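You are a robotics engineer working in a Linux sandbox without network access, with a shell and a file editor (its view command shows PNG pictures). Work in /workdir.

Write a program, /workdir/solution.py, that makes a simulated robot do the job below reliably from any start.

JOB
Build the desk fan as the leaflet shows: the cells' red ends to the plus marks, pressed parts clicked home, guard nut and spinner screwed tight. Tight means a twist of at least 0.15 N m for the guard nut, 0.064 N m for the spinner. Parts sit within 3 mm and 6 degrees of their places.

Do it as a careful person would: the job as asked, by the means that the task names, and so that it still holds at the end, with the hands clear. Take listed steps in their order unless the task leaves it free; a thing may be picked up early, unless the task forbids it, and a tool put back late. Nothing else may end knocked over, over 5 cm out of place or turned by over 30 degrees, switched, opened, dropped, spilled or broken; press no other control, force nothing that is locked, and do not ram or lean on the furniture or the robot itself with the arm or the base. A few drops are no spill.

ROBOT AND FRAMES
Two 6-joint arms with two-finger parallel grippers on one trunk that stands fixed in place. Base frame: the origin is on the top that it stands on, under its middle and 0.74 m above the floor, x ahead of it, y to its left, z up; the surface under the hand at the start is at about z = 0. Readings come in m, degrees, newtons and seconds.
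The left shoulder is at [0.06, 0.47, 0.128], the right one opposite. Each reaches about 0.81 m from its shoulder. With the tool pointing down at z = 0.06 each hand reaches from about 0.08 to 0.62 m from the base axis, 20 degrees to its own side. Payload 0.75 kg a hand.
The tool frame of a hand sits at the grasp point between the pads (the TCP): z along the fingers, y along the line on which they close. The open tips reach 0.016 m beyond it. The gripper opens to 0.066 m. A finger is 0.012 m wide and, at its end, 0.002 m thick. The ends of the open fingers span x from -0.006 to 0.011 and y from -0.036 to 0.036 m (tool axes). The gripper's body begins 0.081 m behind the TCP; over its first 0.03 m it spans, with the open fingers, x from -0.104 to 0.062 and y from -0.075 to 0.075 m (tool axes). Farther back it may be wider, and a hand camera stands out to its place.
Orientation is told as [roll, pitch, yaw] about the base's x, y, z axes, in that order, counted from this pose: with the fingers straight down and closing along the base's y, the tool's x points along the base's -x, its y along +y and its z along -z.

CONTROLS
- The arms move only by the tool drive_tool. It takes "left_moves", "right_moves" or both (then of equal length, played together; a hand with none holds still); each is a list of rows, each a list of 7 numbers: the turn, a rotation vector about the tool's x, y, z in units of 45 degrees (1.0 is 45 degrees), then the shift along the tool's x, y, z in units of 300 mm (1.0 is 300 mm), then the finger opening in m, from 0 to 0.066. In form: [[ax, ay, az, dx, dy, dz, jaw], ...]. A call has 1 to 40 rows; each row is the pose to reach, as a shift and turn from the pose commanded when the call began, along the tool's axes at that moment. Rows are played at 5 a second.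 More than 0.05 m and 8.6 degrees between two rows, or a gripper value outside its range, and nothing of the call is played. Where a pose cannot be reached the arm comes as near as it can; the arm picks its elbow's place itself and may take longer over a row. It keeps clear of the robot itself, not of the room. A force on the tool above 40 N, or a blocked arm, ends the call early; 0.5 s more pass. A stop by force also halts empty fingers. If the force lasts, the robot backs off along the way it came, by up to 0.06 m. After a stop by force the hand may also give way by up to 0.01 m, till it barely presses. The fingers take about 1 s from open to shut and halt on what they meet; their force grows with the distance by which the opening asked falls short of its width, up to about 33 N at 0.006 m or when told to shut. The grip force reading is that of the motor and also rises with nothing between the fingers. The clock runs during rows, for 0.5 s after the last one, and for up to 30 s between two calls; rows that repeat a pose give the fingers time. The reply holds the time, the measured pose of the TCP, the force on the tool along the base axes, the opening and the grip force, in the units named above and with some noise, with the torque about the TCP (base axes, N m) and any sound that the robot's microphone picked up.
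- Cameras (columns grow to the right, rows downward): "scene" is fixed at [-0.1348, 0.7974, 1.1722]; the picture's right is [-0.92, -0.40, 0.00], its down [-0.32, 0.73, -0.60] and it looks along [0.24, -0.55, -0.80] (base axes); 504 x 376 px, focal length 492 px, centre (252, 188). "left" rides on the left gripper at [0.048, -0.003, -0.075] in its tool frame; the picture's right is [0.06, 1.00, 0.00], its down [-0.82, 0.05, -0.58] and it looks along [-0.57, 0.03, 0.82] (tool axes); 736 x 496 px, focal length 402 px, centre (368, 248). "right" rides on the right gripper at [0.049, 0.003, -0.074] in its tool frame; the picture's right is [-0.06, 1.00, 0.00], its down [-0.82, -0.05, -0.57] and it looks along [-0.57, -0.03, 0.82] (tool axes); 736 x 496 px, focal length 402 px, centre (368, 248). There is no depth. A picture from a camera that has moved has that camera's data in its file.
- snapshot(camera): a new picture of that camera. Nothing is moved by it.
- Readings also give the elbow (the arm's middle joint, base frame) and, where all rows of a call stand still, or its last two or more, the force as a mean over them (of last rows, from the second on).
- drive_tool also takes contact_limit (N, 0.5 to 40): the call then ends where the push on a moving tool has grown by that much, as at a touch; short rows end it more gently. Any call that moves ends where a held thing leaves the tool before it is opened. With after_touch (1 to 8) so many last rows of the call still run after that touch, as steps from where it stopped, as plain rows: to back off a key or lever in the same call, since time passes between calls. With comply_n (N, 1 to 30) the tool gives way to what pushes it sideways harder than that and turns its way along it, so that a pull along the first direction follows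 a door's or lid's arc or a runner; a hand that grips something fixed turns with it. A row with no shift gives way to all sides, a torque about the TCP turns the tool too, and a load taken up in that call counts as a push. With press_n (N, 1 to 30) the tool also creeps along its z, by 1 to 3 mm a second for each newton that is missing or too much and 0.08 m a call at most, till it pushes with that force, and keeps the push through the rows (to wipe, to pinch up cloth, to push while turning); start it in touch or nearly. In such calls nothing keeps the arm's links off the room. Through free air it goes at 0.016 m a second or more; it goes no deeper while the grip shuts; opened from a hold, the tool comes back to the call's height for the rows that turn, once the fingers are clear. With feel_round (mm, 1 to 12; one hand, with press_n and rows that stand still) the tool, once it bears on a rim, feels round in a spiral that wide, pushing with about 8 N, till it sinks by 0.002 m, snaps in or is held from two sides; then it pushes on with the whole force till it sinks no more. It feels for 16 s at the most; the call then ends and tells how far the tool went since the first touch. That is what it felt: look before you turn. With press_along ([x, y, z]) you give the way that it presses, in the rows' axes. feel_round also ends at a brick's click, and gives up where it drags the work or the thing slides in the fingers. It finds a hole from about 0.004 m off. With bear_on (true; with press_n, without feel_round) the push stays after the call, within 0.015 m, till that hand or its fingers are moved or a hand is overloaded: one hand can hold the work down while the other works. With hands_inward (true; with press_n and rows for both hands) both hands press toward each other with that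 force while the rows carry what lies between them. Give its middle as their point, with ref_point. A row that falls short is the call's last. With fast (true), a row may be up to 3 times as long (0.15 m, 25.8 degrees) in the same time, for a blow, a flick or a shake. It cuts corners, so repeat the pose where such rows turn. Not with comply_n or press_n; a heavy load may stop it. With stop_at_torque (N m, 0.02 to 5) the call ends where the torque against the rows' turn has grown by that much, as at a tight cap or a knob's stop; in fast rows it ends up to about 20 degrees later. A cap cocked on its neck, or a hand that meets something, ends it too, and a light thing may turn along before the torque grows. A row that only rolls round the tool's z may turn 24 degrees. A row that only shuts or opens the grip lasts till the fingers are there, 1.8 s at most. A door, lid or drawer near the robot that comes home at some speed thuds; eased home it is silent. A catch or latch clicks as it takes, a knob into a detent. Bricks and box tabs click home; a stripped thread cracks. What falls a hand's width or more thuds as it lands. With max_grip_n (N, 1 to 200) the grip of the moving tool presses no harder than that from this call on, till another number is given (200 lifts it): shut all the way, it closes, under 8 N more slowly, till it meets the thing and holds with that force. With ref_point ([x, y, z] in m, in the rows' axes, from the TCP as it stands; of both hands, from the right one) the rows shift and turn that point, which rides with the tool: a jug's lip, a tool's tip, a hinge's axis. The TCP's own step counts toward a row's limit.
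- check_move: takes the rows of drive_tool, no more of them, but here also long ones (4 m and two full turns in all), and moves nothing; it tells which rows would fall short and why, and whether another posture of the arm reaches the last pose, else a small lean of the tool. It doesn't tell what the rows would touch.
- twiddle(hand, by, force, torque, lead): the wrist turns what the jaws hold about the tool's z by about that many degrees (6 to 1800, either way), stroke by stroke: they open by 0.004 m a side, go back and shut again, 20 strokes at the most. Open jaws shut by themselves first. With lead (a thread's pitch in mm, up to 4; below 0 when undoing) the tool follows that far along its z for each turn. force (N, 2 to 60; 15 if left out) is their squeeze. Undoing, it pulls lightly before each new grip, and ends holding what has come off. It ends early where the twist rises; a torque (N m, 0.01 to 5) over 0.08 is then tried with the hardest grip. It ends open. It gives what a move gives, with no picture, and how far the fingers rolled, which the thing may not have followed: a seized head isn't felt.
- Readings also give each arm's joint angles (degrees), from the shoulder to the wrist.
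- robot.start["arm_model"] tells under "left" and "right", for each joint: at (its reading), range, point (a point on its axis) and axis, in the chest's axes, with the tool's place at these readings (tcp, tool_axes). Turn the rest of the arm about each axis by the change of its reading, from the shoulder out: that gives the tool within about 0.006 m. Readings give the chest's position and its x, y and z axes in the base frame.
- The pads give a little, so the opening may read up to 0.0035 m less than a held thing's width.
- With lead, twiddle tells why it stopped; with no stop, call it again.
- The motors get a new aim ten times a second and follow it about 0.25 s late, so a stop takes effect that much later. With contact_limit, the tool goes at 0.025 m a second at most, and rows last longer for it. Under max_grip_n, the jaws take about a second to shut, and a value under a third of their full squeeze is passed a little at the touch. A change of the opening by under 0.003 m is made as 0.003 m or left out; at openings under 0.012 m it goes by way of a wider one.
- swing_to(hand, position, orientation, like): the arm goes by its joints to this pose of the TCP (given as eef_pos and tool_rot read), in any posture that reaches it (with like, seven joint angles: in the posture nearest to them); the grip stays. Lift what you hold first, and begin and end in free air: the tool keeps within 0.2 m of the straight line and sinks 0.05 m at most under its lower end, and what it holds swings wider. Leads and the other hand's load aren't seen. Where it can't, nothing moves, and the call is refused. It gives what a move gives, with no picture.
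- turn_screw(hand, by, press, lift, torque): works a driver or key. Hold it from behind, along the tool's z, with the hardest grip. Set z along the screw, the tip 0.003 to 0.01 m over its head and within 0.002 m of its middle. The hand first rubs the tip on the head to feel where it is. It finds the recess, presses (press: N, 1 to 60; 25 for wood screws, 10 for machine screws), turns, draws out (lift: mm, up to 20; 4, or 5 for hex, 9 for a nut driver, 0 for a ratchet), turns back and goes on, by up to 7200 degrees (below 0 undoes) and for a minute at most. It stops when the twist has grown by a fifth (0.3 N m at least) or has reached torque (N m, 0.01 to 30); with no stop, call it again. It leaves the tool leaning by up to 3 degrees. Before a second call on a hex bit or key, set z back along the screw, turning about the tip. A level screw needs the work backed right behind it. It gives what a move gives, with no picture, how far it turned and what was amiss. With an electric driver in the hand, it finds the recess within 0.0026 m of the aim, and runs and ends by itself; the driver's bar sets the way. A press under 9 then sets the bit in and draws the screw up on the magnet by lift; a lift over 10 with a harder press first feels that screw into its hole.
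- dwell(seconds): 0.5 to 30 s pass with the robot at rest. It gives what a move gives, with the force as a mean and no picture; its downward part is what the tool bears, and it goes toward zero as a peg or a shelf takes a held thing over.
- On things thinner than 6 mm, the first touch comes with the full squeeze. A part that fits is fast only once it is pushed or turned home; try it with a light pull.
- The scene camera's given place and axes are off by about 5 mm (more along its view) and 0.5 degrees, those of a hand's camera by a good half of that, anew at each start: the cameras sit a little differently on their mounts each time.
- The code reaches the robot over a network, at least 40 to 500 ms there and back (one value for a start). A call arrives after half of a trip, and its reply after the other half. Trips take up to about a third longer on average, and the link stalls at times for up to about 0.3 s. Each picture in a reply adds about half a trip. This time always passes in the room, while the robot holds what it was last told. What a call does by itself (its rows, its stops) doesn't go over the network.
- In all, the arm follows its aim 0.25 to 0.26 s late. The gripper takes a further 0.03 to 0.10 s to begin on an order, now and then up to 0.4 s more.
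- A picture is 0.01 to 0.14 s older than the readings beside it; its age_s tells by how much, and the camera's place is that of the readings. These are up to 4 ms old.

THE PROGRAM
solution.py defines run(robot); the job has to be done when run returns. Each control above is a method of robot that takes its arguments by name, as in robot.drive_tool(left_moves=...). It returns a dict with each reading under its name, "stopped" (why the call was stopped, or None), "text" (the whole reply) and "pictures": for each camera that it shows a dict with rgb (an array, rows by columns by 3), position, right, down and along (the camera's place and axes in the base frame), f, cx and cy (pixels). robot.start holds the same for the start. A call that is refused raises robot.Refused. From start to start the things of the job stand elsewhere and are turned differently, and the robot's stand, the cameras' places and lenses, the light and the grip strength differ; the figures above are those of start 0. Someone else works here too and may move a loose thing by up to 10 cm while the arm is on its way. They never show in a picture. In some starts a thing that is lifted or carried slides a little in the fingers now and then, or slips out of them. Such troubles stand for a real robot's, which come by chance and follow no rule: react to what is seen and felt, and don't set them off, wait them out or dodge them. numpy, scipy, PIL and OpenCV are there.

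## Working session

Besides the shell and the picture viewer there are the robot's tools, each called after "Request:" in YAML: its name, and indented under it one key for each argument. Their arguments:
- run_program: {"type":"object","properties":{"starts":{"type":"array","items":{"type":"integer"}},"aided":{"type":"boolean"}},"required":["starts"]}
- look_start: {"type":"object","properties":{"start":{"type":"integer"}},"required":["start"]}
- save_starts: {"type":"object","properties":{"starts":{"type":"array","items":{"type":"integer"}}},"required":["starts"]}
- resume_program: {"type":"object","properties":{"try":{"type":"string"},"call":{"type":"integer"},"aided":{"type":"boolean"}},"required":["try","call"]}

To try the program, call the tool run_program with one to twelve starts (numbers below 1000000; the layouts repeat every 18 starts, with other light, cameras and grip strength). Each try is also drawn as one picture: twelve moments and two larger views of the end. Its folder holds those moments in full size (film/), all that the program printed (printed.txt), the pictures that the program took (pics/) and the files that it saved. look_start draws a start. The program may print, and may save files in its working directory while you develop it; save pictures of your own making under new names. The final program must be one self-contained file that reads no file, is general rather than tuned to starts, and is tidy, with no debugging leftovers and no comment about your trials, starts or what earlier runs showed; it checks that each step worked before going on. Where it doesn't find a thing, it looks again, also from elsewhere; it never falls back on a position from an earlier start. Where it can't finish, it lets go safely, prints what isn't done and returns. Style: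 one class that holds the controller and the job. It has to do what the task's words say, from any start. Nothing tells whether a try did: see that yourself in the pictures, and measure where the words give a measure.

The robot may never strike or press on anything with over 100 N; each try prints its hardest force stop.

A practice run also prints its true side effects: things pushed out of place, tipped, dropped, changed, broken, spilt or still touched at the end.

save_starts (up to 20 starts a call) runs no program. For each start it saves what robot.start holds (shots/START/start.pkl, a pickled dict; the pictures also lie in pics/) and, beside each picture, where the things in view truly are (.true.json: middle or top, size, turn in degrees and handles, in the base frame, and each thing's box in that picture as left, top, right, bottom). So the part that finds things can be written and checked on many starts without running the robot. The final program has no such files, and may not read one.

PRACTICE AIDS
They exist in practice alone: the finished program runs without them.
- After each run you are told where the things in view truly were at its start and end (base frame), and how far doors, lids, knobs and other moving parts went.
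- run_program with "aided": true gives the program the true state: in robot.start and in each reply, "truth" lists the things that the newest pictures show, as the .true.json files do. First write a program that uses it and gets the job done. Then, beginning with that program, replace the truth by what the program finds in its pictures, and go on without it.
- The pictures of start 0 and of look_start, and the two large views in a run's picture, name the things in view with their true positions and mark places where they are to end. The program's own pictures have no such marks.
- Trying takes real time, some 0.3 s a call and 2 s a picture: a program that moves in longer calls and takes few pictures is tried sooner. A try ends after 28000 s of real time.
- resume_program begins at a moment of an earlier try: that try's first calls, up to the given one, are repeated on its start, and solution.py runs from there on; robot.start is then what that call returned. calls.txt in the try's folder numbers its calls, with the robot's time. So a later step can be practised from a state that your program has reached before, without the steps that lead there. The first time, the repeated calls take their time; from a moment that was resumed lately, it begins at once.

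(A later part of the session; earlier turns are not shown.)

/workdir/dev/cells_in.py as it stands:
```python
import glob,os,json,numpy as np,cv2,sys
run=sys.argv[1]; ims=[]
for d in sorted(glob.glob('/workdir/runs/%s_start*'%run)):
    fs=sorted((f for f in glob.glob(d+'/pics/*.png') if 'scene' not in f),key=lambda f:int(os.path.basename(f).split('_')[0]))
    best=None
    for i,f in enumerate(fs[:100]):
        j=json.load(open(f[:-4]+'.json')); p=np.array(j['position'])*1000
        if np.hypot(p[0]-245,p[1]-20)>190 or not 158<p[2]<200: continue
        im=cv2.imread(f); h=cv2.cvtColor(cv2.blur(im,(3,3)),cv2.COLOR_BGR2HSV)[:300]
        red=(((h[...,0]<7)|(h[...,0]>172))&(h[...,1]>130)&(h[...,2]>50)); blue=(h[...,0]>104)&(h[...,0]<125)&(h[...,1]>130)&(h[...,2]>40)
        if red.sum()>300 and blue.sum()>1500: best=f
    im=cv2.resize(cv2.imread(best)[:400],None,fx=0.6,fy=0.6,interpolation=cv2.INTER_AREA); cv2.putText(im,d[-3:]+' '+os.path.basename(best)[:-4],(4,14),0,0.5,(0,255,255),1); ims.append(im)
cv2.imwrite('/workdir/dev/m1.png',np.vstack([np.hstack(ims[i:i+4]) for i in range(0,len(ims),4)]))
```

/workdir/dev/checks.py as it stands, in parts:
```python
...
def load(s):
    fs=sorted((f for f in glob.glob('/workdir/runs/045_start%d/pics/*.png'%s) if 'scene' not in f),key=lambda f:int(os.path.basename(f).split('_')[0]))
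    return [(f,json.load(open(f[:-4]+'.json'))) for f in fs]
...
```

View /workdir/dev/m1.png

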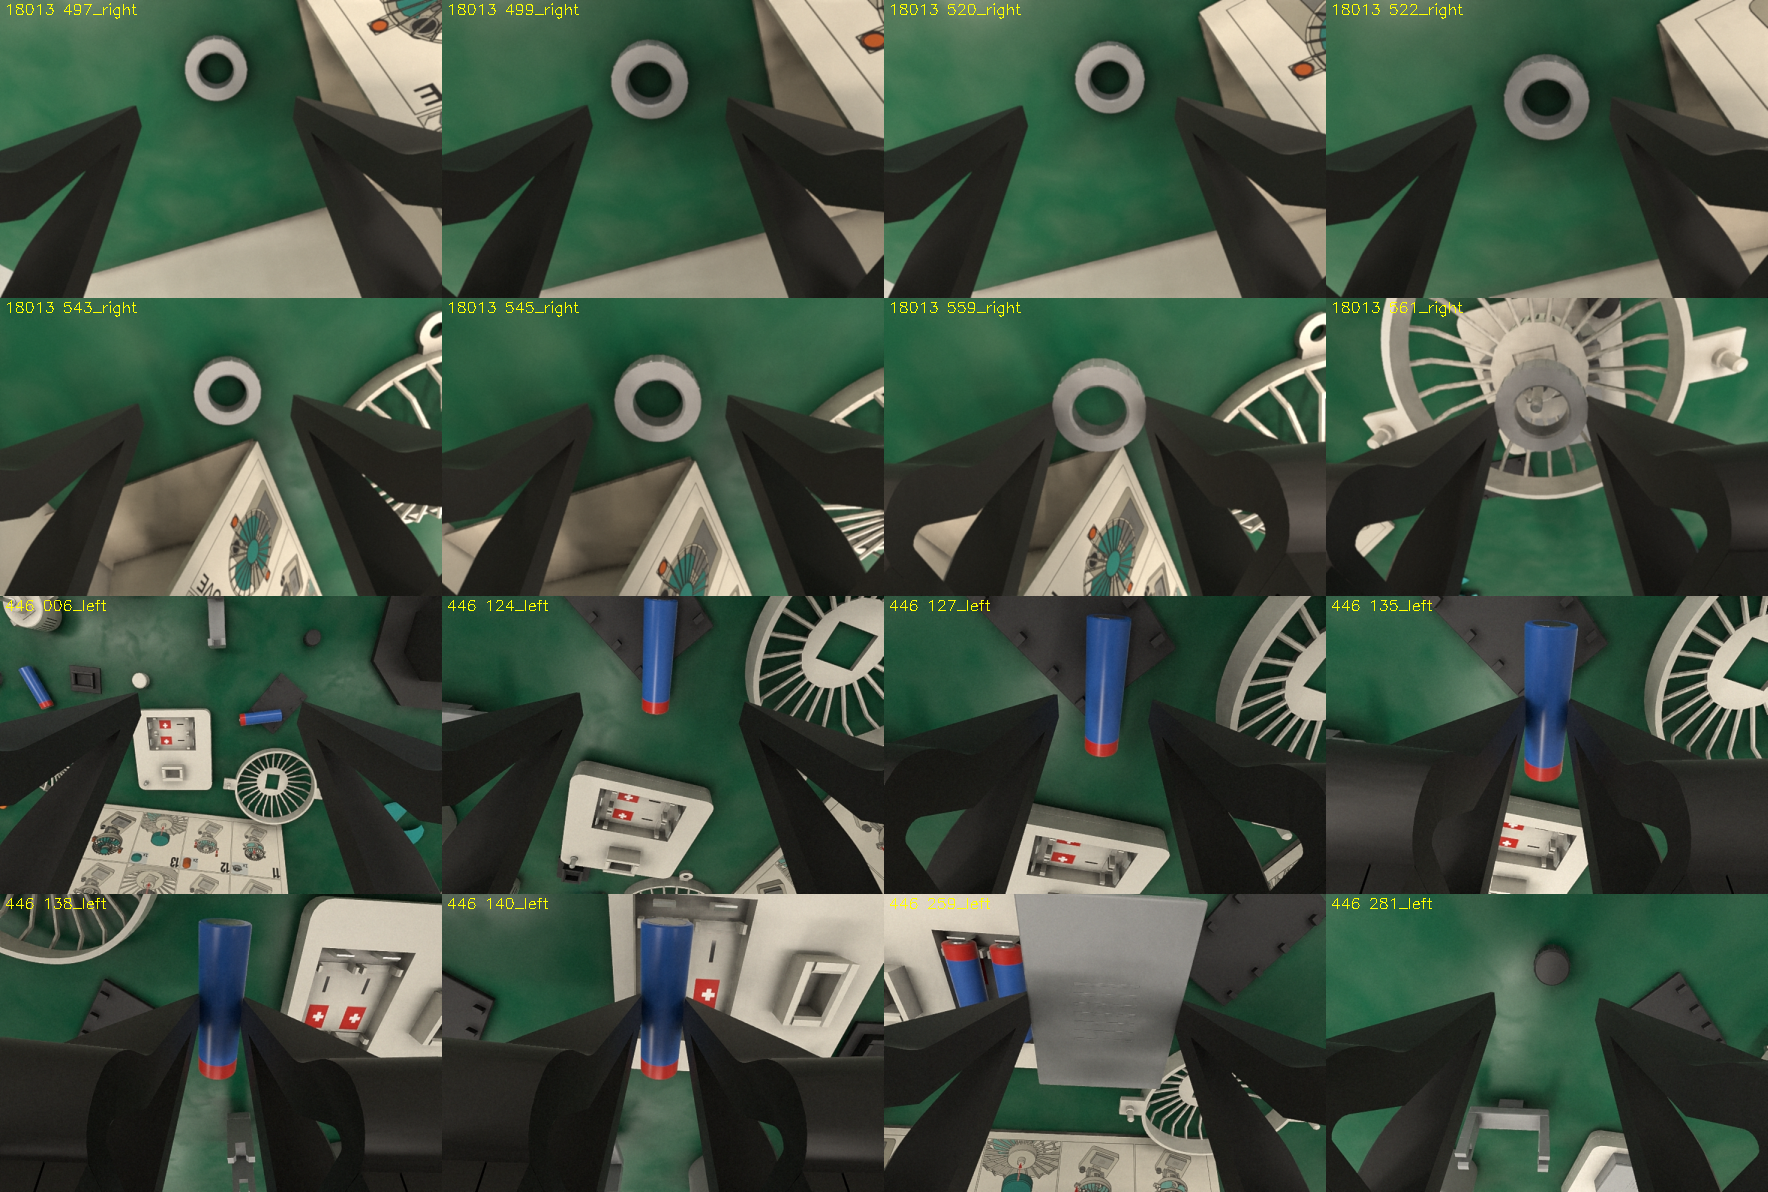

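```bash
cd /workdir; sed -i "s/d\[-3:\]+' '/d.split('start')[1]+' '/" dev/cells_in.py; OMP_NUM_THREADS=1 python dev/cells_in.py 046; python - <<'E'
import glob,os,json,numpy as np,cv2
ims=[]
for d in sorted(glob.glob('/workdir/runs/046_start*')):
    s=d.split('start')[1]
    fs=sorted((f for f in glob.glob(d+'/pics/*.png') if 'scene' not in f),key=lambda f:int(os.path.basename(f).split('_')[0]))
    js=[json.load(open(f[:-4]+'.json')) for f in fs]
    lev=[i for i,j in enumerate(js) if j['position'][2]<0.2 and abs(j['along'][2])<0.2]
    print(s,'level views',len(lev),'pictures after the last',len(js)-1-lev[-1])
    if s in ('72008','90010'):
        for i in (lev[1],lev[-1]):
            im=cv2.resize(cv2.imread(fs[i])[:400],None,fx=0.6,fy=0.6,interpolation=cv2.INTER_AREA); cv2.putText(im,s+' '+os.path.basename(fs[i])[:-4],(4,14),0,0.5,(0,255,255),1); ims.append(im)
cv2.imwrite('/workdir/dev/m1.png',np.vstack([cv2.imread('/workdir/dev/m1.png'),np.hstack(ims)]))
E
cmp solution.py runs/046_start108002/solution.py && echo "solution.py is the file that ran"; grep -n "open(\|pickle\|truth\|import " solution.py | cut -c1-100; grep -n "#" solution.py | grep -i "start [0-9]\|run [0-9]\|trial\|debug\|earlier" | head; grep -c "^class " solution.py; grep -n "^class \|print(" solution.py | cut -c1-120
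```

```text
108002 level views 4 pictures after the last 6
18013 level views 4 pictures after the last 6
36016 level views 4 pictures after the last 6
444 level views 4 pictures after the last 6
445 level views 4 pictures after the last 6
446 level views 4 pictures after the last 6
447 level views 4 pictures after the last 6
448 level views 4 pictures after the last 6
449 level views 4 pictures after the last 6
54007 level views 4 pictures after the last 6
72008 level views 4 pictures after the last 11
90010 level views 4 pictures after the last 6
solution.py is the file that ran
10:from contextlib import suppress
11:from itertools import chain, product
12:from types import SimpleNamespace
14:import cv2
15:import numpy as np
16:from scipy.ndimage import gaussian_filter, map_coordinates, maximum_filter
17:from scipy.spatial import ConvexHull
18:from scipy.spatial.transform import Rotation
2
1338:class Setback(Exception):
1354:def footprint(part, margin):
1400:class FanBuilder:
2053:        others = [footprint(p, 40 * (p is away_from)) for p in self.standing(part)] + self.fixtures
2491:                print(f"Trouble with {label}: {trouble}.")
2511:        print("Not done: " + ", ".join(step[0] for step in steps) + "." if steps else "The fan is built.")
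```

View /workdir/dev/m1.png

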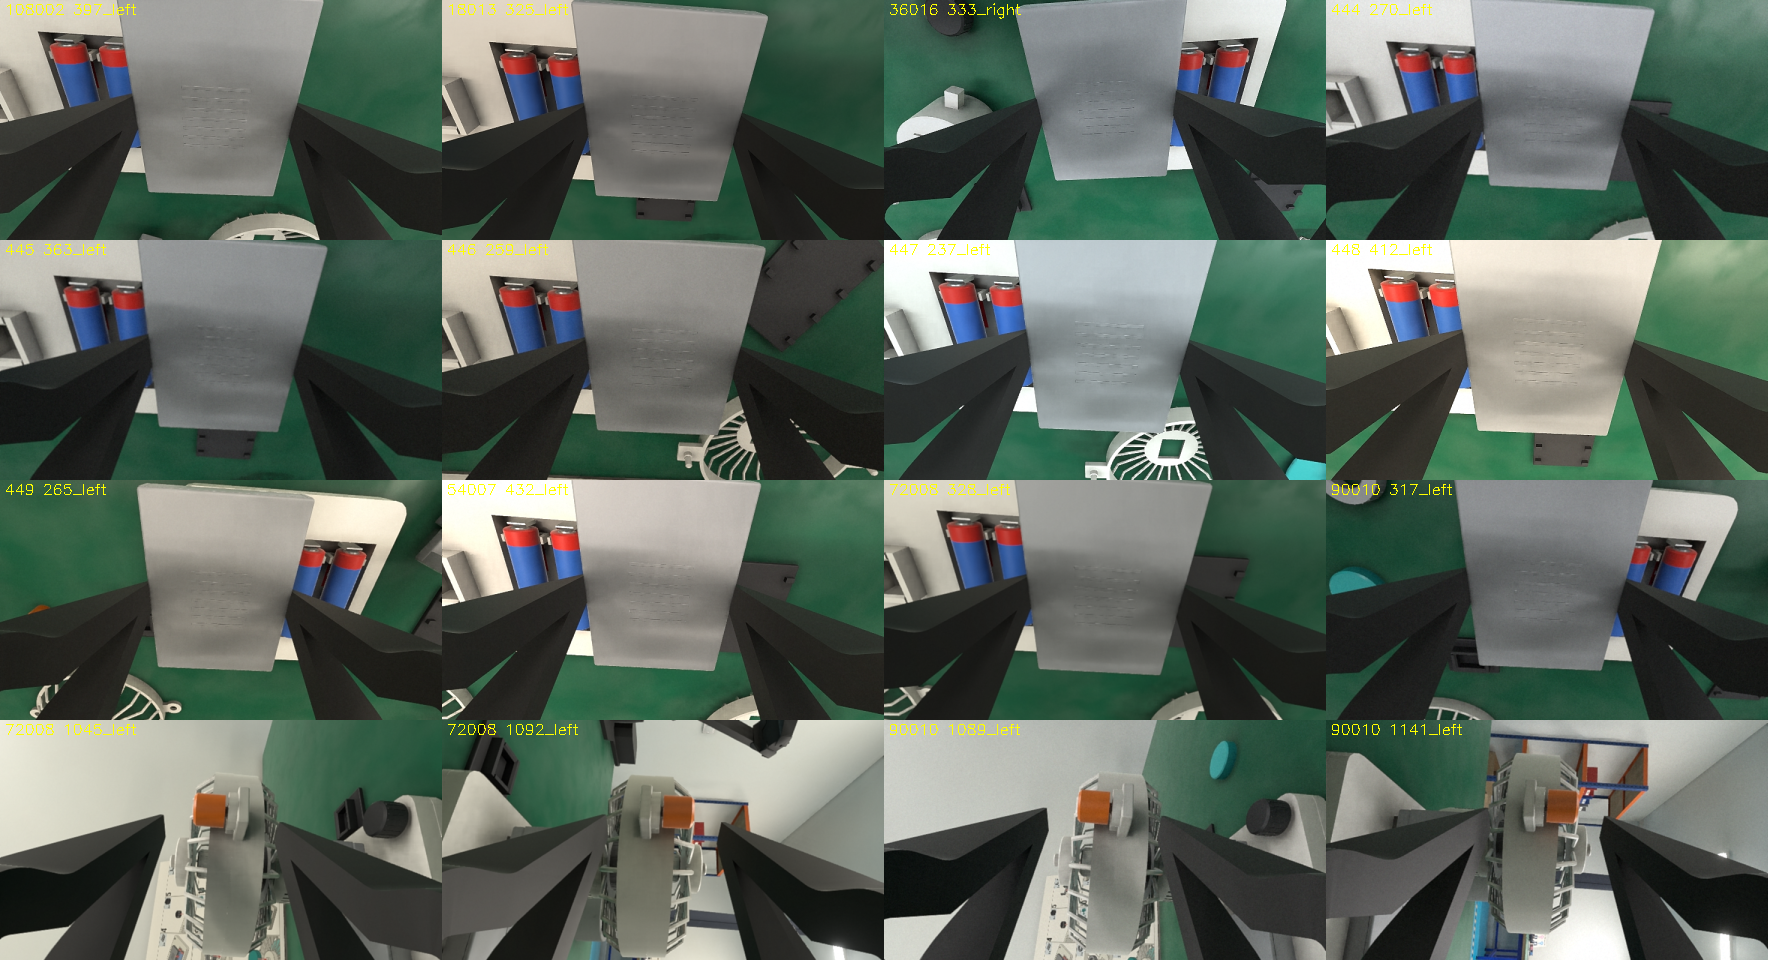

